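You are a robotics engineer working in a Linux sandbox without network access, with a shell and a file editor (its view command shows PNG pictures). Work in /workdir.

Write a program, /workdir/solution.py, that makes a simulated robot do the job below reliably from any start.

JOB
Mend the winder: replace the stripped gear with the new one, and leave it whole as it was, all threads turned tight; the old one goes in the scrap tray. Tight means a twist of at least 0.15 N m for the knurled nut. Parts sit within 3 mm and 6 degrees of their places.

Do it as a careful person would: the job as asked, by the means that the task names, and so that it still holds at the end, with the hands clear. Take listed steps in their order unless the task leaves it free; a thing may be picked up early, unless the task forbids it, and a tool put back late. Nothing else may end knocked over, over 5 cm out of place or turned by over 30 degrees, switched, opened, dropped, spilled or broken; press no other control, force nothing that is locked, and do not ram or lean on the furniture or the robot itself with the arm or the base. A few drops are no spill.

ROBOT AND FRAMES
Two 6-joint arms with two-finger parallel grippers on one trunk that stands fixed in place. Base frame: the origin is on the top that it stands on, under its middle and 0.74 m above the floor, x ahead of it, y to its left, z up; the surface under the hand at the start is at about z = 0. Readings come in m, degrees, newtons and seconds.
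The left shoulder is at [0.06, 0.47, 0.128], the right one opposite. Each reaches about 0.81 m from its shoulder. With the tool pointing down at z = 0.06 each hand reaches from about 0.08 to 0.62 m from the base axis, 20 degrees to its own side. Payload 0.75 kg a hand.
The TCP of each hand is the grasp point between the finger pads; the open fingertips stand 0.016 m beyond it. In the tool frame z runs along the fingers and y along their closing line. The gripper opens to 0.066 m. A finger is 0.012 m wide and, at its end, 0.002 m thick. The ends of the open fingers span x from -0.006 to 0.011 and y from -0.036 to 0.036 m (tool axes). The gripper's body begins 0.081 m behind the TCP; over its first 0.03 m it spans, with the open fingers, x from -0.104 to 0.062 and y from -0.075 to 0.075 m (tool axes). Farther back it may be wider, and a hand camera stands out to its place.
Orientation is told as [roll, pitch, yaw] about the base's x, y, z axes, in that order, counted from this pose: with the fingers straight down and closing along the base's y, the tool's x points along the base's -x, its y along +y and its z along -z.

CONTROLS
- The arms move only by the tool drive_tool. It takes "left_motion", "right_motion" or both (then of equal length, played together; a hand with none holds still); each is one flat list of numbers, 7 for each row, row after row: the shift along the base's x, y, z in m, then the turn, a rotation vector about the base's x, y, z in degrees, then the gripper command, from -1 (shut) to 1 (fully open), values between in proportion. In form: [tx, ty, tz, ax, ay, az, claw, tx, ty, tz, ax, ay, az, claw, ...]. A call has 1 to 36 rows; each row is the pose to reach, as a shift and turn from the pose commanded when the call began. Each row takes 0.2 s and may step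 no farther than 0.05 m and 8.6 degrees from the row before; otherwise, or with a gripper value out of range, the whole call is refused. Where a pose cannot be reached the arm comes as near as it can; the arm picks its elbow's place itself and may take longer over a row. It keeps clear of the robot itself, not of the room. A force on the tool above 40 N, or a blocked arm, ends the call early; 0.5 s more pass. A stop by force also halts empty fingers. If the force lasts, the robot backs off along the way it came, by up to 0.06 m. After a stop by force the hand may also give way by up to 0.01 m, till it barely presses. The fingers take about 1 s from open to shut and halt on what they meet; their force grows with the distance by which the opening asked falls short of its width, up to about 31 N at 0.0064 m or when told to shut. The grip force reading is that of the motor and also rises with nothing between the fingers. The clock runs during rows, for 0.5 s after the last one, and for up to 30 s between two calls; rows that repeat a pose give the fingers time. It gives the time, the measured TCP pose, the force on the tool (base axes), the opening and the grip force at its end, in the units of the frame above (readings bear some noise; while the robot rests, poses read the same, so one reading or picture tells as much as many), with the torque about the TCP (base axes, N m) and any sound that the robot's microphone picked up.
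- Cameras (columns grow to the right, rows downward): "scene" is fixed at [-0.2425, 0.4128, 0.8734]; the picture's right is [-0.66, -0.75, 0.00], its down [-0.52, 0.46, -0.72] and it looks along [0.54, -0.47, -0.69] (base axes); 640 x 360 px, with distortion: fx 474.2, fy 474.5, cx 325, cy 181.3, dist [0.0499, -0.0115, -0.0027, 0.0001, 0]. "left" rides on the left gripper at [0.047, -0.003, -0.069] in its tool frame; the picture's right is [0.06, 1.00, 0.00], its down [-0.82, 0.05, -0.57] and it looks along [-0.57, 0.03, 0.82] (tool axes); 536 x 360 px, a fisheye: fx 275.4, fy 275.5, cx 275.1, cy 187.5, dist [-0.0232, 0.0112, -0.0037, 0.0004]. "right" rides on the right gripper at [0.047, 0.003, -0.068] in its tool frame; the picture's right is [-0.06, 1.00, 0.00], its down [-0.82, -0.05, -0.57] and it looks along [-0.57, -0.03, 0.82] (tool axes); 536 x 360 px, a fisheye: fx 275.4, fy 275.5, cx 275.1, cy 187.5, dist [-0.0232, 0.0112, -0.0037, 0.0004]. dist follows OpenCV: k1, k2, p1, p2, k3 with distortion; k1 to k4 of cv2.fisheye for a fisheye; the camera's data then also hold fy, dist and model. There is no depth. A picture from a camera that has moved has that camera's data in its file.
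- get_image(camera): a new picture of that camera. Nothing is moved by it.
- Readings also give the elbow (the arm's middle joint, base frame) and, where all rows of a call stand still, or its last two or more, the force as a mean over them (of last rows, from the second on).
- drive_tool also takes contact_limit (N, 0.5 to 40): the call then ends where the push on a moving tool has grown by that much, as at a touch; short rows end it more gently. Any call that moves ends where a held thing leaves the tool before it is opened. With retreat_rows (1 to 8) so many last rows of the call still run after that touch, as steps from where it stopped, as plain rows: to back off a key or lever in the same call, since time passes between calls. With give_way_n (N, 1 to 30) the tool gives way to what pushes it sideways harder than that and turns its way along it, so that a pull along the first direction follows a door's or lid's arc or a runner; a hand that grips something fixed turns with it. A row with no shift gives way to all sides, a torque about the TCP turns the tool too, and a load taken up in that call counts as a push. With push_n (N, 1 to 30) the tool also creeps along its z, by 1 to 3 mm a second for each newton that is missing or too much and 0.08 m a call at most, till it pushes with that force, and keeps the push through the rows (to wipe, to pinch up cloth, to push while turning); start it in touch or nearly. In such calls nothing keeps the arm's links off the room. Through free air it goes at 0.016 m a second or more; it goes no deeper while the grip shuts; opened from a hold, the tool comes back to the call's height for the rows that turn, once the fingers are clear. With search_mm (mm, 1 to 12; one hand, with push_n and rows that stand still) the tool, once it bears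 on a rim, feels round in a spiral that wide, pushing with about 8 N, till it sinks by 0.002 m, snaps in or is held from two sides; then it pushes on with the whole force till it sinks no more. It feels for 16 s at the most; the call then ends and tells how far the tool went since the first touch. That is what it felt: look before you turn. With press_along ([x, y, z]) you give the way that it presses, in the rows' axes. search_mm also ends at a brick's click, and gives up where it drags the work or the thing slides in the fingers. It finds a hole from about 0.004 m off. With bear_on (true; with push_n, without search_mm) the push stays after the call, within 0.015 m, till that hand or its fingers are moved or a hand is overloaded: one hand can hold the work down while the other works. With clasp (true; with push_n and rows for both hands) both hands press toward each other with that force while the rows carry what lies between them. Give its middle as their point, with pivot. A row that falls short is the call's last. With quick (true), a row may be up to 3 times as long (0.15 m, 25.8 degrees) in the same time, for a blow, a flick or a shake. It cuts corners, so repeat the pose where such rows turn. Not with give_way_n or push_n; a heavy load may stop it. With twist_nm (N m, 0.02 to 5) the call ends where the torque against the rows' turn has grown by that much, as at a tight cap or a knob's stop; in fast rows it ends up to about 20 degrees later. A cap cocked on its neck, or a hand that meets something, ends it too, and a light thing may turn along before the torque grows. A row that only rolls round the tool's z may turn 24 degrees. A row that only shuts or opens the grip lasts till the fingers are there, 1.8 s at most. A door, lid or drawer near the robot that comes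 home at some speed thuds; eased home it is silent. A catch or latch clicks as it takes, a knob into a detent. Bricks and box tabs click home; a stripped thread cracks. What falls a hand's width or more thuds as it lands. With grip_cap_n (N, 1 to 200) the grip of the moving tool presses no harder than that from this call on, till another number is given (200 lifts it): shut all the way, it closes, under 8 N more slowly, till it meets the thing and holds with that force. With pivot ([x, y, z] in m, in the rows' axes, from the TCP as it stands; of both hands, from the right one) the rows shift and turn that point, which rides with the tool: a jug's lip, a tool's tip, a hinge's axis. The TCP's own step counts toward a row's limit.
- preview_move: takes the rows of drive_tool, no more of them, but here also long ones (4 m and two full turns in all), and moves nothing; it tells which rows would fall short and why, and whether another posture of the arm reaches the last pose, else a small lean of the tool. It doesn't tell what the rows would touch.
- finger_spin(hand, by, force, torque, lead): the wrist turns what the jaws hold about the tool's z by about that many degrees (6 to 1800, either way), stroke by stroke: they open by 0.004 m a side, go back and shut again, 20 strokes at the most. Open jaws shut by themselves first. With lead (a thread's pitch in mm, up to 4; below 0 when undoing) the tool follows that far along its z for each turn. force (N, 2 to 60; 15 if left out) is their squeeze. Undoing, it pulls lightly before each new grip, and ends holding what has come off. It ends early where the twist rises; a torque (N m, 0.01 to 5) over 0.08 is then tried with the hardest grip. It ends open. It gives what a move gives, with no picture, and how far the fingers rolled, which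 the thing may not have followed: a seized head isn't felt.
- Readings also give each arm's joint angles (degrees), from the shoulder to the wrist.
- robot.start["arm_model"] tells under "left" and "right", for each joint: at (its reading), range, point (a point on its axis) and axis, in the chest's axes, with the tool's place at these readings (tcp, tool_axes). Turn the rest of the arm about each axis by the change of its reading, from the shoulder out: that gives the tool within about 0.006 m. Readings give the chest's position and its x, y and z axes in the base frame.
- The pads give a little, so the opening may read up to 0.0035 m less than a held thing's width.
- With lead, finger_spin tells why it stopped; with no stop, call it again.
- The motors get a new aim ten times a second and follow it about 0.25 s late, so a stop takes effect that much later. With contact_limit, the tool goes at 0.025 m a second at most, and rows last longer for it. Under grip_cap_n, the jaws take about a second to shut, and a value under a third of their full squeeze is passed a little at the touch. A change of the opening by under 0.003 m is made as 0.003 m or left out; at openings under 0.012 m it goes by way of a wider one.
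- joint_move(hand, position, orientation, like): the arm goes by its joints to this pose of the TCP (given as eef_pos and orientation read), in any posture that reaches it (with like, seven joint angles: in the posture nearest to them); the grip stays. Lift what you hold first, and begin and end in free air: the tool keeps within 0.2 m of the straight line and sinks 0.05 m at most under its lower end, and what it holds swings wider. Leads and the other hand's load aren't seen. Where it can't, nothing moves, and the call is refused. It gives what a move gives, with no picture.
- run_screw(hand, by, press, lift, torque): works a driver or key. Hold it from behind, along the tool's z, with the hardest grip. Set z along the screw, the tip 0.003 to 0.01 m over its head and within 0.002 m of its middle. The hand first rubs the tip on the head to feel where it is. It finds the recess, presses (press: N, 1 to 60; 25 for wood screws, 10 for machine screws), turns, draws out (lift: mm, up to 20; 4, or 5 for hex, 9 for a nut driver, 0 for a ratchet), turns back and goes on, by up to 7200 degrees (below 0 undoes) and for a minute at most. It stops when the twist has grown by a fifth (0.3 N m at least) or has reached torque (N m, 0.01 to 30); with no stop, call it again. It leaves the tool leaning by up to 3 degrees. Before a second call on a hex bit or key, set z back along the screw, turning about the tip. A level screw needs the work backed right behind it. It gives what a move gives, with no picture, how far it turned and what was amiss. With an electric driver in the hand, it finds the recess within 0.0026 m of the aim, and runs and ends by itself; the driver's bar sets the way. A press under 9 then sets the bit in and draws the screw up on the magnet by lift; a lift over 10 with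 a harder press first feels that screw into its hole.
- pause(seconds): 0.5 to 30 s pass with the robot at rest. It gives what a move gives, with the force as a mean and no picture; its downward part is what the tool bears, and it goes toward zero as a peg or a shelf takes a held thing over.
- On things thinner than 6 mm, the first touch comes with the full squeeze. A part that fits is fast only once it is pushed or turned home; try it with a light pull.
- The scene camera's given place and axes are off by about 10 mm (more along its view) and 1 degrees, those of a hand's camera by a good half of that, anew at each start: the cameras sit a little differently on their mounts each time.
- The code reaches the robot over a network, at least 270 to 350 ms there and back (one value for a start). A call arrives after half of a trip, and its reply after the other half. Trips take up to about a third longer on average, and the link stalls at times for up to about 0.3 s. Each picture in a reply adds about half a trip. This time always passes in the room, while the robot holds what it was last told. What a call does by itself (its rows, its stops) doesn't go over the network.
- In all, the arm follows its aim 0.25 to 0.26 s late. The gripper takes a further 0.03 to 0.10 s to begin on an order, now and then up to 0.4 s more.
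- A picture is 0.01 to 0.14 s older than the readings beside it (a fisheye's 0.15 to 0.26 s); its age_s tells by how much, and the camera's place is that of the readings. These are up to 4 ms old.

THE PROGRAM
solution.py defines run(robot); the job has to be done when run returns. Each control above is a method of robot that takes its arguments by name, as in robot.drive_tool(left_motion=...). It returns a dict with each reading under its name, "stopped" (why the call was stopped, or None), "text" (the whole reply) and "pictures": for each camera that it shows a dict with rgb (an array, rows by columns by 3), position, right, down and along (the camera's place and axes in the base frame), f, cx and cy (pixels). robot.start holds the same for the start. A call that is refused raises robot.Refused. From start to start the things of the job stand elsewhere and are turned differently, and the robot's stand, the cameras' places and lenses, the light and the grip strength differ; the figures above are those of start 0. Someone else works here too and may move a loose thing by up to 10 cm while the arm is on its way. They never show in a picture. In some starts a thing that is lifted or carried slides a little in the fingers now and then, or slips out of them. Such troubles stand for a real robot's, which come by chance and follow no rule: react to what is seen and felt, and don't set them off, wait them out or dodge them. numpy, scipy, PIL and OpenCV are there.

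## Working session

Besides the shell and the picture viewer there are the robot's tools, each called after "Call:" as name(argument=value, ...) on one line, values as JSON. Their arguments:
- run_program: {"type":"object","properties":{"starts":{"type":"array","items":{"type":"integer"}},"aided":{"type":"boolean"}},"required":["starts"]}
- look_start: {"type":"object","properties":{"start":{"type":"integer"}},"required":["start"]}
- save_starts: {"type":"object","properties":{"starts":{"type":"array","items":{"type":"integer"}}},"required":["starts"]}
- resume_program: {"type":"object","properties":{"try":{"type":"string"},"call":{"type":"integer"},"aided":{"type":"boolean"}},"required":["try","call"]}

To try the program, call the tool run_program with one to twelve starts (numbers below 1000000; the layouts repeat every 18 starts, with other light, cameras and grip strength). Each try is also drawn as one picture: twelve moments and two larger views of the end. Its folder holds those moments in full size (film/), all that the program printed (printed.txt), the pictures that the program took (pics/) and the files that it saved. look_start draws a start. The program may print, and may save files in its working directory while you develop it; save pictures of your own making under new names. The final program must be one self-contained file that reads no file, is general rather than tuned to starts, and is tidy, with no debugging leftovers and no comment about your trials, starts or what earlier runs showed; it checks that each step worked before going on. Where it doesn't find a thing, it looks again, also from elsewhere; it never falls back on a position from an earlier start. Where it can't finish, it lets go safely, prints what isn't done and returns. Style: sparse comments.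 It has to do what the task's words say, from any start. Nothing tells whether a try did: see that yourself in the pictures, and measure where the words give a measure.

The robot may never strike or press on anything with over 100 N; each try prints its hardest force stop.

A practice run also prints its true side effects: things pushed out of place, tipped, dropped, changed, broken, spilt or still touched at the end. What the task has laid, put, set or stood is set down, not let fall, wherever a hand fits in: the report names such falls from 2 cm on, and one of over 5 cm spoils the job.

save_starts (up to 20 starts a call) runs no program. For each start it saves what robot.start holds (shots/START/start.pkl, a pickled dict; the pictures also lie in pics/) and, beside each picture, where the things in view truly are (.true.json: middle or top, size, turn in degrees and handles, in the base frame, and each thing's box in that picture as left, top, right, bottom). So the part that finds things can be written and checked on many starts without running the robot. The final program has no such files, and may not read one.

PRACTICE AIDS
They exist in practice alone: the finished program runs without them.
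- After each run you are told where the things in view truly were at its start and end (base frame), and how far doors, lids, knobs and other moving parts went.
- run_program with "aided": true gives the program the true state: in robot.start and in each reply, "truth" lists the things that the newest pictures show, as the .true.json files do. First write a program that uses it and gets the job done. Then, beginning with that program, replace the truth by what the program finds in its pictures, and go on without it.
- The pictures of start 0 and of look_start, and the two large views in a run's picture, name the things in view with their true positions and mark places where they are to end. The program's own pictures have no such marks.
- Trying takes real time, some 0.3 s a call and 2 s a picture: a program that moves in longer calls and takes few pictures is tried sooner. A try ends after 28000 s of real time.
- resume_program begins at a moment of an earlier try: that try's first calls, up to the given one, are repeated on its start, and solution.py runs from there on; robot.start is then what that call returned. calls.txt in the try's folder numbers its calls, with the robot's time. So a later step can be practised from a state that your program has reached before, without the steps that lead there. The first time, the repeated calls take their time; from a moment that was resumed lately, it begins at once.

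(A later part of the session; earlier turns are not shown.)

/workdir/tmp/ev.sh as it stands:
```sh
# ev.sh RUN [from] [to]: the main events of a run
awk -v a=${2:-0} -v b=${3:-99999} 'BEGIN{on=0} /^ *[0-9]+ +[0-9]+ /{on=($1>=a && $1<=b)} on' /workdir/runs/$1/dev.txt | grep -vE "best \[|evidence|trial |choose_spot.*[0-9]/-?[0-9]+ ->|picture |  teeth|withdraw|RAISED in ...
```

Call:
run_program(starts=[115,133,151,169,84,85,86,87,88,89,100,104], aided=true)

```text
start 115: the program ran to its end; ended at 825 s after 372 calls; force stops 0; side effects: none; picture: runs/022_start115/film.png
truly, at the start (base frame, m): yarn winder middle [0.351, -0.094, 0.058], turned -112.0 degrees; crank gear middle [0.372, -0.043, 0.048], turned -112.0 degrees; new gear middle [0.282, 0.178, 0.017], turned -94.0 degrees; gear cover middle [0.357, -0.08, 0.055], turned -112.0 degrees; knurled nut middle [0.422, -0.009, 0.056], turned -112.0 degrees; knurled nut middle [0.291, -0.152, 0.056], turned -112.0 degrees; winder crank middle [0.381, -0.022, 0.089], turned -112.0 degrees; winding cone middle [0.336, -0.131, 0.103], turned -112.0 degrees; scrap tray inside top [0.285, -0.334, 0.004], turned -75.0 degrees; scrap tray middle [0.285, -0.334, 0.018], turned -75.0 degrees; blue spares tray middle [0.282, 0.178, 0.007], turned -94.0 degrees; teal t-shirt middle [0.619, -0.313, 0.03], its own corners (two of the hem, then the upper outer ends) [[0.627, -0.351, 0.004], [0.572, -0.338, 0.001], [0.615, -0.25, 0.001], [0.685, -0.375, 0.001]], the middle of its top edge [0.661, -0.315, 0.003], 20% lying open; yellow plug lead middle [0.354, -0.567, 0.002]; yellow plug middle [0.222, -0.553, 0.006], turned -130.0 degrees; yellow plug middle [0.494, -0.553, 0.006], turned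 -130.0 degrees; yellow plug middle [0.222, -0.581, 0.006], turned 109.0 degrees
truly, at the end (base frame, m): yarn winder middle [0.331, -0.057, 0.058], turned -110.0 degrees; crank gear middle [0.35, -0.006, 0.048], turned -111.0 degrees; spindle gear middle [0.317, -0.096, 0.044], turned -109.0 degrees; gear cover middle [0.336, -0.043, 0.055], turned -110.0 degrees; knurled nut middle [0.398, 0.031, 0.056], turned -171.0 degrees; knurled nut middle [0.128, -0.35, 0.007], turned -124.0 degrees; winder crank middle [0.16, -0.189, 0.021], turned -46.0 degrees; winding cone middle [0.451, -0.226, 0.047], turned -120.0 degrees; stripped gear middle [0.285, -0.336, 0.017], turned -164.0 degrees; scrap tray inside top [0.285, -0.334, 0.004], turned -75.0 degrees; scrap tray middle [0.285, -0.334, 0.018], turned -75.0 degrees; yellow plug middle [0.222, -0.553, 0.006], turned -130.0 degrees; yellow plug lead middle [0.354, -0.567, 0.002]; yellow plug middle [0.222, -0.581, 0.006], turned 109.0 degrees; white plug middle [0.222, -0.601, 0.006], turned 129.0 degrees; white plug lead middle [0.354, -0.615, 0.002]
Setback: the cone nut is not where it should be.
Setback: the right hand fell short.
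Setback: the right hand fell short.
Setback: the right hand fell short.
Setback: the right hand fell short.
Setback: the right hand fell short.
Setback: the right hand fell short.
Setback: the right hand fell short.
Setback: the right hand fell short.
Setback: the right hand fell short.
Setback: the right hand fell short.
Setback: the right hand fell short.
Stopped: the step kept going wrong. Not done: fit the cone nut; leave the winder where it stood; fit the crank; fit the cone; clear the hands.

start 133: the program ran to its end; ended at 972 s after 418 calls; force stops 0; side effects: none; picture: runs/022_start133/film.png
truly, at the start (base frame, m): yarn winder middle [0.351, -0.094, 0.058], turned -112.0 degrees; crank gear middle [0.372, -0.043, 0.048], turned -112.0 degrees; new gear middle [0.282, 0.178, 0.017], turned -94.0 degrees; gear cover middle [0.357, -0.08, 0.055], turned -112.0 degrees; knurled nut middle [0.422, -0.009, 0.056], turned -112.0 degrees; knurled nut middle [0.291, -0.152, 0.056], turned -112.0 degrees; winder crank middle [0.381, -0.022, 0.089], turned -112.0 degrees; winding cone middle [0.336, -0.131, 0.103], turned -112.0 degrees; scrap tray inside top [0.285, -0.334, 0.004], turned -75.0 degrees; scrap tray middle [0.285, -0.334, 0.018], turned -75.0 degrees; winder leaflet middle [0.564, 0.285, 0.133], turned -86.0 degrees; yellow plug middle [0.222, -0.553, 0.006], turned -130.0 degrees; yellow plug lead middle [0.354, -0.567, 0.002]; blue spares tray middle [0.282, 0.178, 0.007], turned -94.0 degrees; teal t-shirt middle [0.619, -0.313, 0.03], its own corners (two of the hem, then the upper outer ends) [[0.627, -0.351, 0.004], [0.572, -0.338, 0.001], [0.615, -0.25, 0.001], [0.685, -0.375, 0.001]], the middle of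 its top edge [0.661, -0.315, 0.003], 20% lying open; yellow plug middle [0.222, -0.581, 0.006], turned 109.0 degrees
truly, at the end (base frame, m): yarn winder middle [0.337, -0.075, 0.058], turned -107.0 degrees; crank gear middle [0.352, -0.022, 0.048], turned -107.0 degrees; spindle gear middle [0.325, -0.114, 0.044], turned -109.0 degrees; gear cover middle [0.34, -0.061, 0.055], turned -107.0 degrees; knurled nut middle [0.398, 0.017, 0.056], turned 179.0 degrees; knurled nut middle [0.283, -0.139, 0.056], turned 167.0 degrees; winder crank middle [0.358, 0.0, 0.089], turned -106.0 degrees; winding cone middle [0.325, -0.114, 0.103], turned -93.0 degrees; stripped gear middle [0.283, -0.335, 0.017], turned -163.0 degrees; scrap tray inside top [0.285, -0.334, 0.004], turned -75.0 degrees; scrap tray middle [0.285, -0.334, 0.018], turned -75.0 degrees; yellow plug middle [0.222, -0.553, 0.006], turned -130.0 degrees; yellow plug lead middle [0.354, -0.567, 0.002]; yellow plug middle [0.222, -0.581, 0.006], turned 109.0 degrees; white plug middle [0.222, -0.601, 0.006], turned 129.0 degrees; white plug lead middle [0.354, -0.615, 0.002]
Setback: the winder is not where it should be.
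The winder is mended.

start 151: the program ran to its end; ended at 1064 s after 443 calls; force stops 0; side effects: none; picture: runs/022_start151/film.png
truly, at the start (base frame, m): yarn winder middle [0.351, -0.093, 0.058], turned -112.0 degrees; crank gear middle [0.372, -0.043, 0.048], turned -112.0 degrees; new gear middle [0.281, 0.178, 0.017], turned -94.0 degrees; gear cover middle [0.357, -0.08, 0.055], turned -112.0 degrees; knurled nut middle [0.422, -0.009, 0.056], turned -112.0 degrees; knurled nut middle [0.291, -0.152, 0.056], turned -112.0 degrees; winder crank middle [0.381, -0.022, 0.089], turned -112.0 degrees; winding cone middle [0.336, -0.131, 0.103], turned -112.0 degrees; scrap tray inside top [0.285, -0.334, 0.004], turned -75.0 degrees; scrap tray middle [0.285, -0.334, 0.018], turned -75.0 degrees; winder leaflet middle [0.564, 0.285, 0.133], turned -86.0 degrees; blue spares tray middle [0.281, 0.178, 0.007], turned -94.0 degrees; yellow plug middle [0.222, -0.553, 0.006], turned -130.0 degrees; teal t-shirt middle [0.619, -0.312, 0.03], its own corners (two of the hem, then the upper outer ends) [[0.627, -0.351, 0.004], [0.572, -0.338, 0.001], [0.615, -0.25, 0.001], [0.685, -0.375, 0.001]], the middle of its top edge [0.661, -0.315, 0.003], 20% lying open; yellow plug lead middle [0.354, -0.567, 0.002]
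truly, at the end (base frame, m): yarn winder middle [0.34, -0.082, 0.058], turned -114.0 degrees; crank gear middle [0.362, -0.032, 0.048], turned -114.0 degrees; gear cover middle [0.345, -0.069, 0.055], turned -114.0 degrees; knurled nut middle [0.413, 0.0, 0.056], turned -180.0 degrees; knurled nut middle [0.278, -0.138, 0.056], turned -170.0 degrees; winder crank middle [0.372, -0.011, 0.089], turned -115.0 degrees; winding cone middle [0.323, -0.119, 0.103], turned -99.0 degrees; stripped gear middle [0.285, -0.336, 0.017], turned -148.0 degrees; scrap tray inside top [0.285, -0.334, 0.004], turned -74.0 degrees; scrap tray middle [0.285, -0.334, 0.018], turned -74.0 degrees; yellow plug middle [0.222, -0.553, 0.006], turned -130.0 degrees; yellow plug lead middle [0.354, -0.567, 0.002]; yellow plug middle [0.222, -0.581, 0.006], turned 109.0 degrees; white plug middle [0.222, -0.601, 0.006], turned 129.0 degrees; white plug lead middle [0.354, -0.615, 0.002]; white plug middle [0.222, -0.629, 0.006], turned 104.0 degrees
The winder is mended.

start 169: the program ran to its end; ended at 951 s after 421 calls; force stops 0; side effects: none; picture: runs/022_start169/film.png
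truly, at the start (base frame, m): yarn winder middle [0.351, -0.094, 0.058], turned -112.0 degrees; crank gear middle [0.372, -0.043, 0.048], turned -112.0 degrees; new gear middle [0.282, 0.178, 0.017], turned -94.0 degrees; gear cover middle [0.357, -0.08, 0.055], turned -112.0 degrees; knurled nut middle [0.422, -0.009, 0.056], turned -112.0 degrees; knurled nut middle [0.291, -0.152, 0.056], turned -112.0 degrees; winder crank middle [0.381, -0.022, 0.089], turned -112.0 degrees; winding cone middle [0.336, -0.131, 0.103], turned -112.0 degrees; scrap tray inside top [0.285, -0.334, 0.004], turned -75.0 degrees; scrap tray middle [0.285, -0.334, 0.018], turned -75.0 degrees; winder leaflet middle [0.564, 0.285, 0.133], turned -86.0 degrees; yellow plug lead middle [0.354, -0.567, 0.002]; yellow plug middle [0.494, -0.553, 0.006], turned -130.0 degrees; yellow plug middle [0.494, -0.581, 0.006], turned 109.0 degrees; white plug middle [0.494, -0.601, 0.006], turned 129.0 degrees; white plug lead middle [0.354, -0.615, 0.002]
truly, at the end (base frame, m): yarn winder middle [0.344, -0.083, 0.058], turned -109.0 degrees; crank gear middle [0.362, -0.031, 0.048], turned -109.0 degrees; gear cover middle [0.349, -0.069, 0.055], turned -109.0 degrees; knurled nut middle [0.409, 0.006, 0.056], turned 162.0 degrees; knurled nut middle [0.287, -0.145, 0.056], turned 121.0 degrees; winder crank middle [0.369, -0.01, 0.089], turned -109.0 degrees; winding cone middle [0.33, -0.122, 0.103], turned -139.0 degrees; stripped gear middle [0.285, -0.334, 0.017], turned -131.0 degrees; scrap tray inside top [0.285, -0.334, 0.004], turned -75.0 degrees; scrap tray middle [0.285, -0.334, 0.018], turned -75.0 degrees; yellow plug middle [0.222, -0.553, 0.006], turned -130.0 degrees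; yellow plug lead middle [0.354, -0.567, 0.002]; yellow plug middle [0.222, -0.581, 0.006], turned 109.0 degrees; white plug middle [0.222, -0.601, 0.006], turned 129.0 degrees; white plug lead middle [0.354, -0.615, 0.002]; white plug middle [0.222, -0.629, 0.006], turned 104.0 degrees
The winder is mended.

start 84: the program ran to its end; ended at 928 s after 386 calls; force stops 0; side effects: none; picture: runs/022_start84/film.png
truly, at the start (base frame, m): yarn winder middle [0.311, -0.085, 0.058], turned -148.0 degrees; crank gear middle [0.358, -0.056, 0.048], turned -148.0 degrees; new gear middle [0.271, 0.175, 0.017], turned -91.0 degrees; gear cover middle [0.324, -0.077, 0.055], turned -148.0 degrees; knurled nut middle [0.418, -0.057, 0.056], turned -148.0 degrees; knurled nut middle [0.229, -0.097, 0.056], turned -148.0 degrees; winder crank middle [0.377, -0.044, 0.089], turned -148.0 degrees; winding cone middle [0.277, -0.106, 0.103], turned -148.0 degrees; scrap tray inside top [0.268, -0.301, 0.004], turned -95.0 degrees; scrap tray middle [0.268, -0.301, 0.018], turned -95.0 degrees; yellow plug lead middle [0.354, -0.567, 0.002]; yellow plug middle [0.222, -0.553, 0.006], turned -130.0 degrees; yellow plug middle [0.222, -0.581, 0.006], turned 109.0 degrees; yellow plug middle [0.494, -0.553, 0.006], turned -130.0 degrees; white plug lead middle [0.354, -0.615, 0.002]; white plug middle [0.222, -0.601, 0.006], turned 129.0 degrees
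truly, at the end (base frame, m): yarn winder middle [0.312, -0.093, 0.058], turned -149.0 degrees; crank gear middle [0.36, -0.065, 0.048], turned -149.0 degrees; spindle gear middle [0.277, -0.113, 0.044], turned -149.0 degrees; new gear middle [0.31, -0.094, 0.031], turned -165.0 degrees; gear cover middle [0.326, -0.084, 0.055], turned -149.0 degrees; knurled nut middle [0.42, -0.067, 0.056], turned -92.0 degrees; knurled nut middle [0.229, -0.103, 0.056], turned 124.0 degrees; winder crank middle [0.379, -0.053, 0.089], turned -149.0 degrees; winding cone middle [0.277, -0.113, 0.103], turned -134.0 degrees; stripped gear middle [0.267, -0.302, 0.017], turned -163.0 degrees; scrap tray inside top [0.268, -0.301, 0.004], turned -95.0 degrees; yellow plug middle [0.222, -0.553, 0.006], turned -130.0 degrees; yellow plug lead middle [0.354, -0.567, 0.002]; scrap tray middle [0.268, -0.301, 0.018], turned -95.0 degrees; yellow plug middle [0.222, -0.581, 0.006], turned 109.0 degrees; white plug middle [0.222, -0.601, 0.006], turned 129.0 degrees
Setback: stopped in row 4 (right hand): the held thing left the tool; the commanded pose is now the measured one.
The winder is mended.

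start 85: the program ran to its end; ended at 1292 s after 395 calls; force stops 0; side effects: none; picture: runs/022_start85/film.png
truly, at the start (base frame, m): yarn winder middle [0.141, -0.078, 0.058], turned -96.0 degrees; crank gear middle [0.147, -0.023, 0.048], turned -96.0 degrees; new gear middle [0.296, 0.159, 0.017], turned -68.0 degrees; gear cover middle [0.143, -0.063, 0.055], turned -96.0 degrees; knurled nut middle [0.184, 0.024, 0.056], turned -96.0 degrees; knurled nut middle [0.1, -0.151, 0.056], turned -96.0 degrees; winder crank middle [0.149, 0.0, 0.089], turned -96.0 degrees; winding cone middle [0.137, -0.118, 0.103], turned -96.0 degrees; scrap tray inside top [0.273, -0.341, 0.004], turned -90.0 degrees; scrap tray middle [0.273, -0.341, 0.018], turned -90.0 degrees; yellow plug lead middle [0.354, -0.567, 0.002]; yellow plug middle [0.222, -0.553, 0.006], turned -130.0 degrees; yellow plug middle [0.222, -0.581, 0.006], turned 109.0 degrees; white plug lead middle [0.354, -0.615, 0.002]; yellow plug middle [0.494, -0.553, 0.006], turned -130.0 degrees; white plug middle [0.222, -0.601, 0.006], turned 129.0 degrees
truly, at the end (base frame, m): yarn winder middle [0.141, -0.078, 0.058], turned -96.0 degrees; crank gear middle [0.147, -0.023, 0.048], turned -96.0 degrees; spindle gear middle [0.137, -0.119, 0.044], turned -96.0 degrees; gear cover middle [0.142, -0.064, 0.055], turned -96.0 degrees; knurled nut middle [0.185, 0.023, 0.056], turned 131.0 degrees; knurled nut middle [0.166, -0.286, 0.007], turned -159.0 degrees; winder crank middle [0.069, -0.285, 0.021], turned -152.0 degrees; winding cone middle [0.389, -0.227, 0.047], turned -90.0 degrees; stripped gear middle [0.272, -0.341, 0.017], turned -149.0 degrees; scrap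 tray inside top [0.273, -0.341, 0.004], turned -90.0 degrees; scrap tray middle [0.273, -0.341, 0.018], turned -90.0 degrees; yellow plug middle [0.222, -0.553, 0.006], turned -130.0 degrees; yellow plug lead middle [0.354, -0.567, 0.002]; yellow plug middle [0.222, -0.581, 0.006], turned 109.0 degrees; white plug middle [0.222, -0.601, 0.006], turned 129.0 degrees; white plug lead middle [0.354, -0.615, 0.002]
Setback: stopped in row 7 (right hand): the held thing left the tool; the commanded pose is now the measured one.
Stopped: the step kept going wrong. Not done: fit the crank nut; fit the cone nut; leave the winder where it stood; fit the crank; fit the cone; clear the hands.

start 86: the program ran to its end; ended at 876 s after 358 calls; force stops 0; side effects: none; picture: runs/022_start86/film.png
truly, at the start (base frame, m): yarn winder middle [0.314, -0.094, 0.058], turned -99.0 degrees; crank gear middle [0.322, -0.039, 0.048], turned -99.0 degrees; new gear middle [0.308, 0.147, 0.017], turned -101.0 degrees; gear cover middle [0.316, -0.079, 0.055], turned -99.0 degrees; knurled nut middle [0.363, 0.005, 0.056], turned -99.0 degrees; knurled nut middle [0.269, -0.164, 0.056], turned -99.0 degrees; winder crank middle [0.326, -0.017, 0.089], turned -99.0 degrees; winding cone middle [0.307, -0.134, 0.103], turned -99.0 degrees; scrap tray inside top [0.257, -0.342, 0.004], turned -80.0 degrees; scrap tray middle [0.257, -0.342, 0.018], turned -80.0 degrees; yellow plug middle [0.222, -0.553, 0.006], turned -130.0 degrees; yellow plug lead middle [0.354, -0.567, 0.002]; yellow plug middle [0.222, -0.581, 0.006], turned 109.0 degrees; white plug middle [0.222, -0.601, 0.006], turned 129.0 degrees
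truly, at the end (base frame, m): yarn winder middle [0.304, -0.087, 0.058], turned -94.0 degrees; crank gear middle [0.308, -0.032, 0.048], turned -94.0 degrees; spindle gear middle [0.301, -0.128, 0.044], turned -94.0 degrees; gear cover middle [0.305, -0.072, 0.055], turned -94.0 degrees; knurled nut middle [0.344, 0.015, 0.056], turned 74.0 degrees; knurled nut middle [0.266, -0.162, 0.056], turned 176.0 degrees; winder crank middle [0.31, -0.01, 0.089], turned -94.0 degrees; winding cone middle [0.301, -0.128, 0.103], turned -78.0 degrees; stripped gear middle [0.256, -0.342, 0.017], turned -147.0 degrees; scrap tray inside top [0.257, -0.342, 0.004], turned -80.0 degrees; scrap tray middle [0.257, -0.342, 0.018], turned -80.0 degrees; yellow plug middle [0.222, -0.553, 0.006], turned -130.0 degrees; yellow plug lead middle [0.354, -0.567, 0.002]; yellow plug middle [0.222, -0.581, 0.006], turned 109.0 degrees; white plug middle [0.222, -0.601, 0.006], turned 129.0 degrees; white plug lead middle [0.354, -0.615, 0.002]
The winder is mended.

start 87: the program ran to its end; ended at 827 s after 352 calls; force stops 0; side effects: none; picture: runs/022_start87/film.png
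truly, at the start (base frame, m): yarn winder middle [0.261, -0.077, 0.058], turned -138.0 degrees; crank gear middle [0.302, -0.04, 0.048], turned -138.0 degrees; new gear middle [0.305, 0.186, 0.017], turned -67.0 degrees; gear cover middle [0.272, -0.067, 0.055], turned -138.0 degrees; knurled nut middle [0.361, -0.031, 0.056], turned -138.0 degrees; knurled nut middle [0.182, -0.104, 0.056], turned -138.0 degrees; winder crank middle [0.319, -0.025, 0.089], turned -138.0 degrees; winding cone middle [0.231, -0.105, 0.103], turned -138.0 degrees; scrap tray inside top [0.273, -0.34, 0.004], turned -94.0 degrees; scrap tray middle [0.273, -0.34, 0.018], turned -94.0 degrees; winder leaflet middle [0.561, 0.268, 0.133], turned -101.0 degrees; yellow plug middle [0.222, -0.553, 0.006], turned -130.0 degrees; blue spares tray middle [0.305, 0.186, 0.007], turned -67.0 degrees; yellow plug middle [0.222, -0.581, 0.006], turned 109.0 degrees; yellow plug lead middle [0.354, -0.567, 0.002]; white plug middle [0.222, -0.601, 0.006], turned 129.0 degrees
truly, at the end (base frame, m): yarn winder middle [0.263, -0.081, 0.058], turned -137.0 degrees; crank gear middle [0.304, -0.043, 0.048], turned -138.0 degrees; spindle gear middle [0.233, -0.108, 0.044], turned -139.0 degrees; new gear middle [0.261, -0.082, 0.031], turned -121.0 degrees; gear cover middle [0.274, -0.07, 0.055], turned -138.0 degrees; knurled nut middle [0.362, -0.034, 0.056], turned 125.0 degrees; knurled nut middle [0.184, -0.108, 0.056], turned 155.0 degrees; winder crank middle [0.32, -0.028, 0.089], turned -137.0 degrees; winding cone middle [0.233, -0.108, 0.103], turned -137.0 degrees; stripped gear middle [0.274, -0.339, 0.017], turned -148.0 degrees; scrap tray inside top [0.273, -0.34, 0.004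], turned -94.0 degrees; scrap tray middle [0.273, -0.34, 0.018], turned -94.0 degrees; yellow plug middle [0.222, -0.553, 0.006], turned -130.0 degrees; yellow plug lead middle [0.354, -0.567, 0.002]; yellow plug middle [0.222, -0.581, 0.006], turned 109.0 degrees; white plug middle [0.222, -0.601, 0.006], turned 129.0 degrees
The winder is mended.

start 88: the program ran to its end; ended at 899 s after 379 calls; force stops 0; side effects: none; picture: runs/022_start88/film.png
truly, at the start (base frame, m): yarn winder middle [0.198, -0.039, 0.058], turned -119.0 degrees; new gear middle [0.314, 0.205, 0.017], turned -92.0 degrees; gear cover middle [0.205, -0.025, 0.055], turned -119.0 degrees; knurled nut middle [0.278, 0.037, 0.056], turned -119.0 degrees; knurled nut middle [0.132, -0.09, 0.056], turned -119.0 degrees; winder crank middle [0.235, 0.029, 0.089], turned -119.0 degrees; winding cone middle [0.178, -0.075, 0.103], turned -119.0 degrees; scrap tray inside top [0.261, -0.333, 0.004], turned -93.0 degrees; yellow plug lead middle [0.354, -0.517, 0.002]; scrap tray middle [0.261, -0.333, 0.018], turned -93.0 degrees; white plug lead middle [0.354, -0.565, 0.002]; yellow plug middle [0.494, -0.503, 0.006], turned -130.0 degrees; yellow plug middle [0.222, -0.503, 0.006], turned -130.0 degrees; yellow plug middle [0.494, -0.531, 0.006], turned 109.0 degrees; yellow plug middle [0.222, -0.531, 0.006], turned 109.0 degrees; white plug middle [0.494, -0.551, 0.006], turned 129.0 degrees
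truly, at the end (base frame, m): yarn winder middle [0.191, -0.038, 0.058], turned -121.0 degrees; crank gear middle [0.219, 0.009, 0.048], turned -121.0 degrees; spindle gear middle [0.169, -0.073, 0.044], turned -121.0 degrees; new gear middle [0.189, -0.041, 0.031], turned -170.0 degrees; gear cover middle [0.198, -0.026, 0.055], turned -121.0 degrees; knurled nut middle [0.273, 0.035, 0.056], turned -14.0 degrees; knurled nut middle [0.123, -0.087, 0.056], turned -99.0 degrees; winder crank middle [0.231, 0.028, 0.089], turned -121.0 degrees; winding cone middle [0.169, -0.073, 0.103], turned -75.0 degrees; stripped gear middle [0.262, -0.337, 0.017], turned -131.0 degrees; scrap tray inside top [0.262, -0.333, 0.004], turned -93.0 degrees; yellow plug middle [0.222, -0.503, 0.006], turned -130.0 degrees; yellow plug lead middle [0.354, -0.517, 0.002]; scrap tray middle [0.262, -0.333, 0.018], turned -93.0 degrees; yellow plug middle [0.222, -0.531, 0.006], turned 109.0 degrees; white plug middle [0.222, -0.551, 0.006], turned 129.0 degrees
The winder is mended.

start 89: the program ran to its end; ended at 840 s after 364 calls; force stops 0; side effects: none; picture: runs/022_start89/film.png
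truly, at the start (base frame, m): yarn winder middle [0.327, -0.026, 0.058], turned -32.0 degrees; crank gear middle [0.28, 0.003, 0.048], turned -32.0 degrees; new gear middle [0.26, 0.25, 0.017], turned -88.0 degrees; gear cover middle [0.314, -0.018, 0.055], turned -32.0 degrees; knurled nut middle [0.255, 0.058, 0.056], turned -32.0 degrees; knurled nut middle [0.375, -0.094, 0.056], turned -32.0 degrees; winder crank middle [0.261, 0.015, 0.089], turned -32.0 degrees; winding cone middle [0.362, -0.047, 0.103], turned -32.0 degrees; scrap tray inside top [0.286, -0.246, 0.004], turned -100.0 degrees; scrap tray middle [0.286, -0.246, 0.018], turned -100.0 degrees; blue spares tray middle [0.26, 0.25, 0.007], turned -88.0 degrees; yellow plug lead middle [0.354, -0.467, 0.002]; yellow plug middle [0.222, -0.453, 0.006], turned -130.0 degrees; teal t-shirt middle [0.619, -0.213, 0.03], its own corners (two of the hem, then the upper outer ends) [[0.627, -0.251, 0.004], [0.572, -0.238, 0.001], [0.615, -0.15, 0.001], [0.685, -0.275, 0.001]], the middle of its top edge [0.661, -0.215, 0.003], 20% lying open; yellow plug middle [0.222, -0.481, 0.006], turned 109.0 degrees; white plug lead middle [0.354, -0.515, 0.002]
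truly, at the end (base frame, m): yarn winder middle [0.326, -0.027, 0.058], turned -33.0 degrees; crank gear middle [0.28, 0.003, 0.048], turned -33.0 degrees; spindle gear middle [0.36, -0.049, 0.044], turned -32.0 degrees; gear cover middle [0.313, -0.017, 0.055], turned -33.0 degrees; knurled nut middle [0.256, 0.058, 0.056], turned -79.0 degrees; knurled nut middle [0.373, -0.096, 0.056], turned 177.0 degrees; winder crank middle [0.261, 0.016, 0.089], turned -33.0 degrees; winding cone middle [0.36, -0.049, 0.103], turned -2.0 degrees; stripped gear middle [0.286, -0.249, 0.017], turned -132.0 degrees; scrap tray inside top [0.286, -0.246, 0.004], turned -100.0 degrees; yellow plug middle [0.222, -0.453, 0.006], turned -130.0 degrees; yellow plug middle [0.222, -0.481, 0.006], turned 109.0 degrees; yellow plug lead middle [0.354, -0.467, 0.002]; white plug middle [0.222, -0.501, 0.006], turned 129.0 degrees; white plug lead middle [0.354, -0.515, 0.002]; white plug middle [0.222, -0.529, 0.006], turned 104.0 degrees
The winder is mended.

start 100: the program ran to its end; ended at 885 s after 375 calls; force stops 0; side effects: none; picture: runs/022_start100/film.png
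truly, at the start (base frame, m): yarn winder middle [0.223, -0.065, 0.058], turned -100.0 degrees; crank gear middle [0.232, -0.01, 0.048], turned -100.0 degrees; new gear middle [0.284, 0.201, 0.017], turned -78.0 degrees; gear cover middle [0.225, -0.05, 0.055], turned -100.0 degrees; knurled nut middle [0.273, 0.033, 0.056], turned -100.0 degrees; knurled nut middle [0.177, -0.135, 0.056], turned -100.0 degrees; winder crank middle [0.236, 0.012, 0.089], turned -100.0 degrees; winding cone middle [0.216, -0.105, 0.103], turned -100.0 degrees; scrap tray inside top [0.288, -0.386, 0.004], turned -117.0 degrees; scrap tray middle [0.288, -0.386, 0.018], turned -117.0 degrees; yellow plug middle [0.222, -0.553, 0.006], turned -130.0 degrees; blue spares tray middle [0.284, 0.201, 0.007], turned -78.0 degrees; yellow plug middle [0.222, -0.581, 0.006], turned 109.0 degrees; yellow plug lead middle [0.354, -0.567, 0.002]; white plug middle [0.222, -0.601, 0.006], turned 129.0 degrees
truly, at the end (base frame, m): yarn winder middle [0.218, -0.081, 0.058], turned -101.0 degrees; crank gear middle [0.229, -0.026, 0.048], turned -101.0 degrees; spindle gear middle [0.21, -0.121, 0.044], turned -101.0 degrees; new gear middle [0.218, -0.083, 0.031], turned 46.0 degrees; gear cover middle [0.22, -0.066, 0.055], turned -101.0 degrees; knurled nut middle [0.271, 0.016, 0.056], turned -35.0 degrees; knurled nut middle [0.171, -0.15, 0.056], turned -116.0 degrees; winder crank middle [0.233, -0.004, 0.089], turned -102.0 degrees; winding cone middle [0.21, -0.121, 0.103], turned -132.0 degrees; stripped gear middle [0.289, -0.386, 0.017], turned -164.0 degrees; scrap tray inside top [0.288, -0.386, 0.004], turned -117.0 degrees; scrap tray middle [0.288, -0.386, 0.018], turned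 -117.0 degrees; yellow plug lead middle [0.354, -0.567, 0.002]; yellow plug middle [0.222, -0.553, 0.006], turned -130.0 degrees; yellow plug middle [0.222, -0.581, 0.006], turned 109.0 degrees; white plug middle [0.222, -0.601, 0.006], turned 129.0 degrees
The winder is mended.

start 104: the program ran to its end; ended at 805 s after 350 calls; force stops 0; side effects: none; picture: runs/022_start104/film.png
truly, at the start (base frame, m): yarn winder middle [0.314, -0.093, 0.058], turned -99.0 degrees; new gear middle [0.308, 0.147, 0.017], turned -101.0 degrees; gear cover middle [0.316, -0.079, 0.055], turned -99.0 degrees; knurled nut middle [0.363, 0.005, 0.056], turned -99.0 degrees; knurled nut middle [0.269, -0.164, 0.056], turned -99.0 degrees; winder crank middle [0.326, -0.017, 0.089], turned -99.0 degrees; winding cone middle [0.307, -0.134, 0.103], turned -99.0 degrees; scrap tray inside top [0.257, -0.342, 0.004], turned -80.0 degrees; yellow plug lead middle [0.354, -0.567, 0.002]; scrap tray middle [0.257, -0.342, 0.018], turned -80.0 degrees; white plug lead middle [0.354, -0.615, 0.002]; yellow plug middle [0.494, -0.553, 0.006], turned -130.0 degrees; yellow plug middle [0.222, -0.553, 0.006], turned -130.0 degrees; yellow plug middle [0.494, -0.581, 0.006], turned 109.0 degrees; yellow plug middle [0.222, -0.581, 0.006], turned 109.0 degrees; white plug middle [0.494, -0.601, 0.006], turned 129.0 degrees
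truly, at the end (base frame, m): yarn winder middle [0.311, -0.091, 0.058], turned -98.0 degrees; crank gear middle [0.319, -0.037, 0.048], turned -98.0 degrees; spindle gear middle [0.306, -0.132, 0.044], turned -98.0 degrees; gear cover middle [0.313, -0.076, 0.055], turned -98.0 degrees; knurled nut middle [0.358, 0.008, 0.056], turned 133.0 degrees; knurled nut middle [0.268, -0.163, 0.056], turned -116.0 degrees; winder crank middle [0.322, -0.014, 0.089], turned -97.0 degrees; winding cone middle [0.306, -0.132, 0.103], turned -66.0 degrees; stripped gear middle [0.256, -0.342, 0.017], turned -147.0 degrees; scrap tray inside top [0.257, -0.342, 0.004], turned -80.0 degrees; scrap tray middle [0.257, -0.342, 0.018], turned -80.0 degrees; yellow plug middle [0.222, -0.553, 0.006], turned -130.0 degrees; yellow plug lead middle [0.354, -0.567, 0.002]; yellow plug middle [0.222, -0.581, 0.006], turned 109.0 degrees; white plug middle [0.222, -0.601, 0.006], turned 129.0 degrees; white plug lead middle [0.354, -0.615, 0.002]
The winder is mended.
```

```bash
cd /workdir; cp -r src tmp/src_022; grep -n "=====\|RAISED in [a-z_]* " runs/022_start115/dev.txt | cut -c1-120 | sed -n 10,16p; sh tmp/ev.sh 022_start115 290 335 210 | head -60
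```

```text
435: 208   457  ===== 9 fit the cover
483: 238   507  ===== 10 fit the crank nut
583: 299   682  ===== 11 fit the cone nut
594: 302   690    RAISED in take the cone nut is not where it should be
617: 308   703      RAISED in travel the right hand fell short
618: 308   703    RAISED in find the right hand fell short
641: 314   714      RAISED in travel the right hand fell short
 290 656 travel left [403.3 35.3 97.4]/148 0.0414 hand [403.5 34.9 95.5]/148 lean 0.0 j7 159 Fz 2.0 gap 40.9
 291 656 look crank nut winder 0.92 crank nut 0.95
 crank nut: true [-105.6 32.9 56. ] yaw -61 tilt 0 | err [0.6 0.2 0.7] yaw 61.0 tilt 0.0
 293 658 look crank nut winder 0.91 crank nut 0.88
 crank nut: true [-105.6 32.9 56. ] yaw -61 tilt 0 | err [0.8 0.3 1.9] yaw 61.0 tilt 0.0
 293 658 align [403.5 34.7 71. ]/148 -> 0.0006132 miss [-0.1 0.6 -0.3]
 293 658 tighten left crank nut
 295 663 look crank nut winder 0.89 crank nut 0.85
 crank nut: true [-105.6 32.9 56. ] yaw -61 tilt 0 | err [0.2 -0.4 0.7] yaw 61.0 tilt 0.0
 295 663 align [404.4 35.8 71.5]/107 -> 0.001591 miss [0.8 1.2 -1.3]
 295 663 set_round left crank nut -> 0.0007637 out 1
 296 678 !! finger_spin {'hand': 'left', 'by': 720, 'force': 20, 'torque': 0.22, 'lead': 1} ['fingers rolled: 37.0', 'strokes: 2', 'stopped: the twist at the wrist rose to the torque asked for'] the twist at th
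 296 678 spin 0.22 -> True hand [403.7 33.9 71. ]/82 lean 0.7 j7 -134 Fz -0.3 gap 39.7
 298 682 jaws 0.0414 hand [403.1 35. 97. ]/82 lean 0.4 j7 -135 Fz -0.5 gap 42.6
 299 682 look crank nut winder 0.91 crank nut 0.96
 crank nut: true [-105.6 32.9 56. ] yaw -61 tilt 0 | err [0. -0.2 -0. ] yaw 61.0 tilt 0.0
 299 682 ===== 11 fit the cone nut
 299 682 take cone nut [280.5 -114.1 49. ]/-110
 299 682 choose_grip cone nut [280.5 -114.1 49. ]/-110 -> [right,,[0. 0. 20.]/-150,True] lean 0
 300 687 travel left [300. 446.5 280. ]/0 0.066 hand [301.1 447.9 281. ]/0 lean 0.3 j7 -7 Fz -0.9 gap 65.5
 301 690 travel right [170.2 -282.6 47.8]/60 0.0414 hand [171.2 -282.5 46.4]/60 lean 0.2 j7 0 Fz -0.6 gap 40.9
 302 690 look cone nut winder 0.86 cone nut 0.00 / winder 0.86 (3)
 cone nut: true [344.8 -90.5 7. ] yaw -14 tilt 0 | err [-71.8 8.4 -0.1] yaw -26.6 tilt 0.0
 302 690 -> False true [344.8 -90.5 7. ] yaw -14 tilt 0 | err [-71.8 8.4 -0.1] yaw -26.6 tilt 0.0
 302 690 free_hands 
 304 694 jaws 0.0409 hand [169.9 -283.9 45.6]/60 lean 0.7 j7 0 Fz -0.0 gap 40.9
 305 696 find cone nut
 306 698 travel right [162. -295.9 220. ]/60 0.066 hand [161.4 -294.7 222.1]/60 lean 0.4 j7 1 Fz -0.4 gap 66.1
 307 698 look winder 0.97
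 winder: abs err [5.6 5.2] yaw 0.5 true [331. -57.] -110
 307 698 look cone nut winder 0.97 cone nut 1.00
 cone nut: true [344.8 -90.5 7. ] yaw -14 tilt 0 | err [2. -2.6 1.5] yaw 123.6 tilt 1.0
 307 698 -> True true [344.8 -90.5 7. ] yaw -14 tilt 0 | err [2. -2.6 1.5] yaw 123.6 tilt 1.0
 308 703 !! drive_tool {} ["right hand out of reach, approached as far as the arm can: row 6 (row 6: the arm would meet the robot's body; short by 0.009 m and 3.0 degrees)"] 
 308 703 RAISED in travel the right hand fell short
 308 703 free_hands 
 310 705 jaws 0.0661 hand [141.5 -349.7 104.2]/99 lean 0.2 j7 -43 Fz 0.7 gap 66.1
 311 707 find cone nut
 312 710 travel right [125.7 -360.2 220. ]/59 0.066 hand [124.7 -363.5 218.6]/59 lean 0.0 j7 0 Fz 0.0 gap 66.1
 313 710 look winder 0.95
 winder: abs err [5.5 5.4] yaw 0.5 true [331. -57.] -110
 313 710 look cone nut winder 0.95 cone nut 0.91
 cone nut: true [344.8 -90.5 7. ] yaw -14 tilt 0 | err [3.1 -3.3 5.3] yaw 123.4 tilt 3.1
 313 710 -> True true [344.8 -90.5 7. ] yaw -14 tilt 0 | err [3.1 -3.3 5.3] yaw 123.4 tilt 3.1
 314 714 !! drive_tool {} ["right hand out of reach, approached as far as the arm can: row 6 (row 6: the arm would meet the robot's body; short by 0.006 m and 2.0 degrees)"] 
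 314 714 RAISED in travel the right hand fell short
 314 714 free_hands 
 316 716 jaws 0.0661 hand [136.1 -362.7 105.7]/100 lean 0.4 j7 -44 Fz 0.3 gap 66.1
 317 718 find cone nut
 318 721 travel right [125.2 -361.2 220. ]/59 0.066 hand [124.8 -363.4 216.5]/59 lean 0.5 j7 -1 Fz 0.2 gap 66.1
 319 721 look winder 0.96
 winder: abs err [6.1 5.6] yaw 0.5 true [331. -57.] -110
 319 721 look cone nut winder 0.96 cone nut 0.90
 cone nut: true [344.8 -90.5 7. ] yaw -14 tilt 0 | err [3.1 -3.3 4.3] yaw 123.6 tilt 2.9
 319 721 -> True true [344.8 -90.5 7. ] yaw -14 tilt 0 | err [3.1 -3.3 4.3] yaw 123.6 tilt 2.9
 320 726 !! drive_tool {} ["right hand out of reach, approached as far as the arm can: row 6 (row 6: the arm would meet the robot's body; short by 0.009 m and 3.0 degrees)"] 
 320 726 RAISED in travel the right hand fell short
 320 726 free_hands 
 322 728 jaws 0.0661 hand [135. -363.4 106.6]/99 lean 0.2 j7 -43 Fz 0.8 gap 66.1
 323 730 find cone nut
```

```bash
cd /workdir; grep -n "=====\|RAISED\|!!" runs/022_start85/dev.txt | cut -c1-250 | tail -24
```

```text
107:  36    81    !! drive_tool {} ['heard: pop'] 
123:  45    96  ===== 3 bring the winder within easy reach
125:  45    96  ===== 4 take off the cone nut
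196:  79   190  ===== 5 take off the crank nut
260: 111   288      !! drive_tool {} ['stopped in row 7 (right hand): the held thing left the tool; the commanded pose is now the measured one'] stopped in row 7 (right hand): the held thing left the tool; the commanded pose is now the measured one
261: 111   288      RAISED in travel stopped in row 7 (right hand): the held thing left the tool; the commanded pose is now the measured one
262: 111   288    RAISED in park stopped in row 7 (right hand): the held thing left the tool; the commanded pose is now the measured one
302: 118   302  ===== 6 take off the cover
332: 134   331  ===== 7 lay the old gear in the scrap tray
375: 152   363  ===== 8 fit the new gear
437: 185   414  ===== 9 fit the cover
483: 211   453  ===== 10 fit the crank nut
565: 261   601        !! finger_spin {'hand': 'right', 'by': 720, 'force': 20, 'torque': 0.24, 'lead': 1} ['fingers rolled: 720.0', 'strokes: 5'] 
588: 273   665      !! finger_spin {'hand': 'right', 'by': 720, 'force': 20, 'torque': 0.22, 'lead': 1} ['fingers rolled: 720.0', 'strokes: 5'] 
611: 283   724      !! finger_spin {'hand': 'right', 'by': 720, 'force': 20, 'torque': 0.21, 'lead': 1} ['fingers rolled: 720.0', 'strokes: 5'] 
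634: 294   784      !! finger_spin {'hand': 'right', 'by': 720, 'force': 20, 'torque': 0.2, 'lead': 1} ['fingers rolled: 720.0', 'strokes: 5'] 
659: 308   849      !! finger_spin {'hand': 'right', 'by': 720, 'force': 20, 'torque': 0.19, 'lead': 1} ['fingers rolled: 720.0', 'strokes: 5'] 
682: 318   906      !! finger_spin {'hand': 'right', 'by': 720, 'force': 20, 'torque': 0.19, 'lead': 1} ['fingers rolled: 720.0', 'strokes: 5'] 
707: 333   980      !! finger_spin {'hand': 'left', 'by': 720, 'force': 20, 'torque': 0.19, 'lead': 1} ['fingers rolled: 720.0', 'strokes: 5'] 
730: 343  1039      !! finger_spin {'hand': 'left', 'by': 720, 'force': 20, 'torque': 0.19, 'lead': 1} ['fingers rolled: 720.0', 'strokes: 5'] 
753: 354  1100      !! finger_spin {'hand': 'left', 'by': 720, 'force': 20, 'torque': 0.19, 'lead': 1} ['fingers rolled: 720.0', 'strokes: 5'] 
776: 365  1159      !! finger_spin {'hand': 'left', 'by': 720, 'force': 20, 'torque': 0.19, 'lead': 1} ['fingers rolled: 720.0', 'strokes: 5'] 
799: 376  1218      !! finger_spin {'hand': 'left', 'by': 720, 'force': 20, 'torque': 0.19, 'lead': 1} ['fingers rolled: 720.0', 'strokes: 5'] 
822: 388  1280      !! finger_spin {'hand': 'left', 'by': 720, 'force': 20, 'torque': 0.19, 'lead': 1} ['fingers rolled: 720.0', 'strokes: 5'] 
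```

```bash
cd /workdir; sh tmp/ev.sh 022_start85 106 119 190; echo ....;  sh tmp/ev.sh 022_start85 211 276 190
```

```text
 106 276 look crank nut winder 0.90 crank nut 0.89
 crank nut: true [-106. 33.1 62. ] yaw 58 tilt 0 | err [0.3 -0.3 0.5] yaw -58.0 tilt 0.0
 106 276 align [186.8 28.7 75.2]/-85 -> 0.001474 miss [0.8 -1.2 -0.2]
 106 276 set_round right crank nut -> 0.006609 out 7
 108 281 look crank nut winder 0.87 crank nut 0.87
 crank nut: true [-105. 33.2 62. ] yaw 17 tilt 0 | err [-0.4 -0.2 0.4] yaw -17.0 tilt 0.2
 110 284 look crank nut winder 0.94 crank nut 0.87
 crank nut: true [-106.1 34.1 79. ] yaw 18 tilt 0 | err [-0.1 -0.2 -0.2] yaw -18.0 tilt 0.3
 110 284 park right crank nut
 110 284 choose_spot right cover [9.9 0. 24. ]/90 -> [0.1692,[305. -55. 0.]/-90] tilt 0
 110 284 choose_spot right crank nut [-1.6 0.9 20. ]/-31 [] -> [0.3008,[260. -205. 0.]/120] tilt 0
 111 288 !! drive_tool {} ['stopped in row 7 (right hand): the held thing left the tool; the commanded pose is now the measured one'] stopped in row 7 (right hand): the held thing left the t
 111 288 RAISED in travel stopped in row 7 (right hand): the held thing left the tool; the commanded pose is now the measured one
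 111 288 free_hands 
 113 290 jaws 0.018 hand [206.1 -33.3 85. ]/-166 lean 0.3 j7 -124 Fz -0.2 gap 17.9
 114 292 find crank nut
 115 297 travel right [199.3 -48. 220. ]/72 0.066 hand [199.6 -47.3 218.9]/72 lean 0.2 j7 -2 Fz 0.2 gap 66.0
 116 297 look winder 0.94
 winder: abs err [2.6 5.7] yaw 0.7 true [141. -78.] -96
 116 297 look crank nut winder 0.93 crank nut 0.98
 crank nut: true [-83.2 111.9 7. ] yaw -15 tilt 180 | err [-0.2 -0.2 -0.4] yaw 110.3 tilt 2.1
 116 297 -> True true [-83.2 111.9 7. ] yaw -15 tilt 180 | err [-0.2 -0.2 -0.4] yaw 110.3 tilt 2.1
 117 302 travel right [270.2 -12.4 74.5]/117 0.066 hand [270.2 -12.5 73.3]/117 lean 0.3 j7 -53 Fz 0.0 gap 66.0
 118 302 look winder 0.85
 winder: abs err [2.8 6.5] yaw 0.9 true [141. -78.] -96
 118 302 look crank nut winder 0.85 crank nut 0.98
 crank nut: true [-83.2 111.9 7. ] yaw -15 tilt 180 | err [0.9 1.3 1.1] yaw 110.1 tilt 0.2
 118 302 -> True true [-83.2 111.9 7. ] yaw -15 tilt 180 | err [0.9 1.3 1.1] yaw 110.1 tilt 0.2
 118 302 ===== 6 take off the cover
 118 302 take cover None
 118 302 choose_spot right cover [9.9 0. 24. ]/90 -> [0.2539,[350. -70. 0.]/-135] tilt 0
 118 302 choose_grip cover None -> [right,,[9.9 0. 24. ]/90,False] lean 0
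 119 309 travel right [144.3 -65.7 99. ]/-5 0.0292 hand [143.2 -66.4 98.7]/-5 lean 0.1 j7 82 Fz -0.2 gap 29.0
....
 211 453 look cover winder 0.95 cover 0.99
 cover: true [-14. -0.5 55. ] yaw 0 tilt 0 | err [-1.1 -0.1 0.1] yaw 0.1 tilt 0.5
 211 453 ===== 10 fit the crank nut
 211 453 take crank nut [186.2 30.3 49. ]/-95
 211 453 choose_grip crank nut [186.2 30.3 49. ]/-95 -> [right,,[0. 0. 20.]/82,True] lean 0
 213 460 travel right [263.8 0.7 49. ]/82 0.0414 hand [265.1 1.7 49. ]/82 lean 0.1 j7 -17 Fz -0.1 gap 41.3
 214 460 look crank nut winder 0.74 crank nut 1.00 (6)
 crank nut: true [-83.2 111.9 7. ] yaw -15 tilt 180 | err [0.5 -0.8 -3. ] yaw 110.2 tilt 1.1
 216 464 look crank nut winder 0.72 crank nut 0.89 (6)
 crank nut: true [-83.2 111.9 7. ] yaw -15 tilt 180 | err [0.6 -1.4 -2.9] yaw 110.2 tilt 0.6
 216 464 align [261.8 0.1 17.2]/82 -> 0.001554 miss [1. 0.9 1.4]
 217 467 jaws 0 hand [260.5 -0.5 16. ]/82 lean 1.0 j7 -16 Fz -0.3 gap 24.2
 218 467 look crank nut winder 0.75 crank nut 0.97 (6)
 crank nut: true [-83. 110.9 7. ] yaw -16 tilt 180 | err [0.1 -1.5 -2.7] yaw 111.3 tilt 0.5
 220 470 look crank nut winder 0.75 crank nut 0.96
 crank nut: true [-82.9 109.9 22. ] yaw -16 tilt 180 | err [0.3 -0.6 -2.6] yaw 111.1 tilt 0.5
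 220 470 put_on right crank nut
 221 473 travel right [186.5 29.5 93.7]/76 hand [183.5 29.4 93.9]/76 lean 0.6 j7 -2 Fz -0.9 gap 24.2
 222 473 look crank nut winder 0.92 crank nut 0.95
 crank nut: true [-105.8 31.1 85. ] yaw -21 tilt 180 | err [0.2 1.2 0.5] yaw 110.9 tilt 0.5
 224 476 look crank nut winder 0.84 crank nut 0.95
 crank nut: true [-102.8 31.4 70. ] yaw -21 tilt 180 | err [0.1 1.6 0.9] yaw 110.9 tilt 0.7
 225 478 align [186.5 30.3 83.3]/76 0.001 True -> 0.003314 miss [0.6 -0.6 0.5]
 226 478 look crank nut winder 0.82 crank nut 0.95
 crank nut: true [-105.8 31.1 71. ] yaw -21 tilt 179 | err [-0.2 1.4 0. ] yaw 111.1 tilt 0.8
 226 478 align [186.5 30.4 83.2]/76 0.001 True -> 0.0004867 miss [0.4 -0.2 0.4]
 227 481 lower right [186.5 30.4 74.7]/76 0.07667 -> False hand [186.6 31.3 81.3]/76 lean 1.6 j7 -2 Fz 12.1 gap 24.2
 229 482 look crank nut winder 0.85 crank nut 0.95
 crank nut: true [-105.8 31.1 71. ] yaw -21 tilt 179 | err [0.3 1.4 0.4] yaw 111.0 tilt 0.8
 229 482 align [186.4 30.3 83.1]/76 0.001 True -> 0.0005706 miss [0.4 0.4 0. ]
 230 484 lower right [186.4 30.3 74.6]/76 0.07689 -> False hand [187.4 29.7 79.2]/76 lean 1.6 j7 -2 Fz 10.1 gap 24.2
 232 486 look crank nut winder 0.85 crank nut 0.95
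 crank nut: true [-103.9 32.3 70. ] yaw -21 tilt 180 | err [0. 0.7 0.3] yaw 111.0 tilt 0.9
 232 486 align [186.9 29. 83.1]/76 0.001 True -> 0.001027 miss [-0. 0.9 1.1]
 233 488 lower right [186.9 29. 74.6]/76 0.07712 -> True hand [187.6 28.3 74.2]/76 lean 0.9 j7 -2 Fz 1.1 gap 24.2
 236 493 lower right [186.9 29. 72.6]/76 0.06762 6 6 -> False hand [187.5 28.9 68.4]/76 lean 1.3 j7 -3 Fz 7.9 gap 24.2
 238 494 look crank nut winder 0.79 crank nut 0.96
 crank nut: true [-104.9 32.2 56. ] yaw -22 tilt 179 | err [0.2 1.3 0.7] yaw 112.1 tilt 0.6
 238 494 tighten right crank nut
 240 497 look crank nut winder 0.83 crank nut 0.78
 crank nut: true [-104.9 32.2 56. ] yaw -22 tilt 180 | err [-0.5 0.3 0.9] yaw 22.0 tilt 0.0
 241 500 align [187.1 28.2 71.7]/-127 -> 0.002455 miss [-1.6 0.5 0.3]
 241 500 set_round right crank nut -> 0.001013 out 7
 244 509 look crank nut winder 0.85 crank nut 0.89
 crank nut: true [-104.9 32.2 56. ] yaw 21 tilt 180 | err [-0.3 0.6 0.7] yaw -21.0 tilt 0.0
 244 509 align [186.6 27.3 71.5]/-126 -> 0.001188 miss [1. -0.6 -0.4]
 244 509 set_round right crank nut -> 0.0007763 out 6
 247 518 look crank nut winder 0.86 crank nut 0.92
 crank nut: true [-105. 33.2 56. ] yaw 57 tilt 180 | err [-0.1 -0. 0.6] yaw -57.0 tilt 0.0
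 247 518 align [186.3 27. 71.5]/-127 -> 0.0009453 miss [-0.6 0. -1.4]
 247 518 set_round right crank nut -> 0.000699 out 5
 250 528 look crank nut winder 0.87 crank nut 0.91
 crank nut: true [-106. 33.1 56. ] yaw 98 tilt 180 | err [0.3 0.2 0.2] yaw -98.0 tilt 0.0
 250 528 align [186.1 27. 71.2]/-127 -> 0.001436 miss [-1. 0.3 -2. ]
 250 528 set_round right crank nut -> 0.0002752 out 4
 253 538 look crank nut winder 0.84 crank nut 0.89
 crank nut: true [-106. 33.1 56. ] yaw 137 tilt 180 | err [0.2 0.2 0. ] yaw -137.0 tilt 0.0
 254 540 align [186.1 27. 71.1]/-126 -> 0.001503 miss [0.1 0.1 1.3]
 254 540 set_round right crank nut -> 0.0001416 out 3
 257 549 look crank nut winder 0.86 crank nut 0.92
 crank nut: true [-105. 33.2 56. ] yaw 177 tilt 180 | err [-0.2 -0.1 0.3] yaw -177.0 tilt 0.0
 257 549 align [186.2 26.8 71.3]/-127 -> 0.001191 miss [-0.7 0.9 0.7]
 257 549 set_round right crank nut -> 0.00041 out 2
 260 558 look crank nut winder 0.86 crank nut 0.87
 crank nut: true [-105. 33.2 56. ] yaw -142 tilt 180 | err [-0.1 0. 0.4] yaw 142.0 tilt 0.0
 260 558 align [186. 26.9 71.4]/-127 -> 0.0002331 miss [-0.2 -0.1 -0.1]
 260 558 set_round right crank nut -> 0.0005237 out 1
 261 601 !! finger_spin {'hand': 'right', 'by': 720, 'force': 20, 'torque': 0.24, 'lead': 1} ['fingers rolled: 720.0', 'strokes: 5'] 
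 261 601 spin 0.24 -> False hand [186.1 27.3 71.2]/56 lean 0.3 j7 18 Fz -0.1 gap 38.5
 263 604 jaws 0.0414 hand [186.3 28.2 99.9]/56 lean 0.6 j7 18 Fz -0.1 gap 41.5
 264 604 look crank nut winder 0.61 crank nut 0.94 / winder 0.72 crank nut 0.94 (6)
 crank nut: true [-104.9 32.2 56. ] yaw -134 tilt 180 | err [-1.1 0.6 -0.4] yaw 134.0 tilt 0.0
 264 604 choose_spot left crank nut [0. 0. 20.]/-139 -> [0.1238,[260. 20. 0.]/-60] tilt 0
 264 604 choose_spot right crank nut [0. 0. 20.]/11 -> [0.1328,[260. -25. 0.]/-180] tilt 0
 264 604 choose_grip crank nut None -> [right,,[0. 0. 20.]/11,False] lean 0
 265 611 travel right [185.6 27.4 96.5]/-84 0.0414 hand [185.5 28.6 96. ]/-84 lean 0.3 j7 158 Fz -0.3 gap 41.5
 266 611 look crank nut winder 0.92 crank nut 0.93
 crank nut: true [-104.9 32.2 56. ] yaw -134 tilt 180 | err [-0.4 0.5 0.6] yaw 134.0 tilt 0.0
 268 614 look crank nut winder 0.93 crank nut 0.94
 crank nut: true [-104.9 32.2 56. ] yaw -134 tilt 180 | err [-0.2 0.2 0.3] yaw 134.0 tilt 0.0
 269 616 align [185.6 27.4 69.4]/-84 -> 0.00167 miss [-0.4 -0. 0.4]
 269 616 tighten right crank nut
 271 620 look crank nut winder 0.84 crank nut 0.84
 crank nut: true [-104.9 32.2 56. ] yaw -134 tilt 180 | err [-0.3 0.5 0.5] yaw 134.0 tilt 0.0
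 272 623 align [185.9 28.1 71.4]/-126 -> 0.001554 miss [-0.6 -1.8 0.2]
 272 623 set_round right crank nut -> 0.0005844 out 1
 273 665 !! finger_spin {'hand': 'right', 'by': 720, 'force': 20, 'torque': 0.22, 'lead': 1} ['fingers rolled: 720.0', 'strokes: 5'] 
 273 665 spin 0.22 -> False hand [183.7 26.3 70.7]/57 lean 0.6 j7 18 Fz -0.8 gap 38.4
 275 668 jaws 0.0414 hand [183.7 27.5 102.2]/56 lean 0.8 j7 18 Fz -0.4 gap 41.3
 276 668 look crank nut winder 0.95 crank nut 0.93
 crank nut: true [-104.9 32.2 56. ] yaw -135 tilt 180 | err [-0.6 0.8 -1.4] yaw 135.0 tilt 0.0
 276 668 choose_spot left crank nut [0. 0. 20.]/-138 -> [0.1214,[260. 20. 0.]/-60] tilt 0
 276 668 choose_spot right crank nut [0. 0. 20.]/26 -> [0.1248,[275. -40. 0.]/-90] tilt 0
 276 668 choose_grip crank nut None -> [right,,[0. 0. 20.]/26,False] lean 0
```

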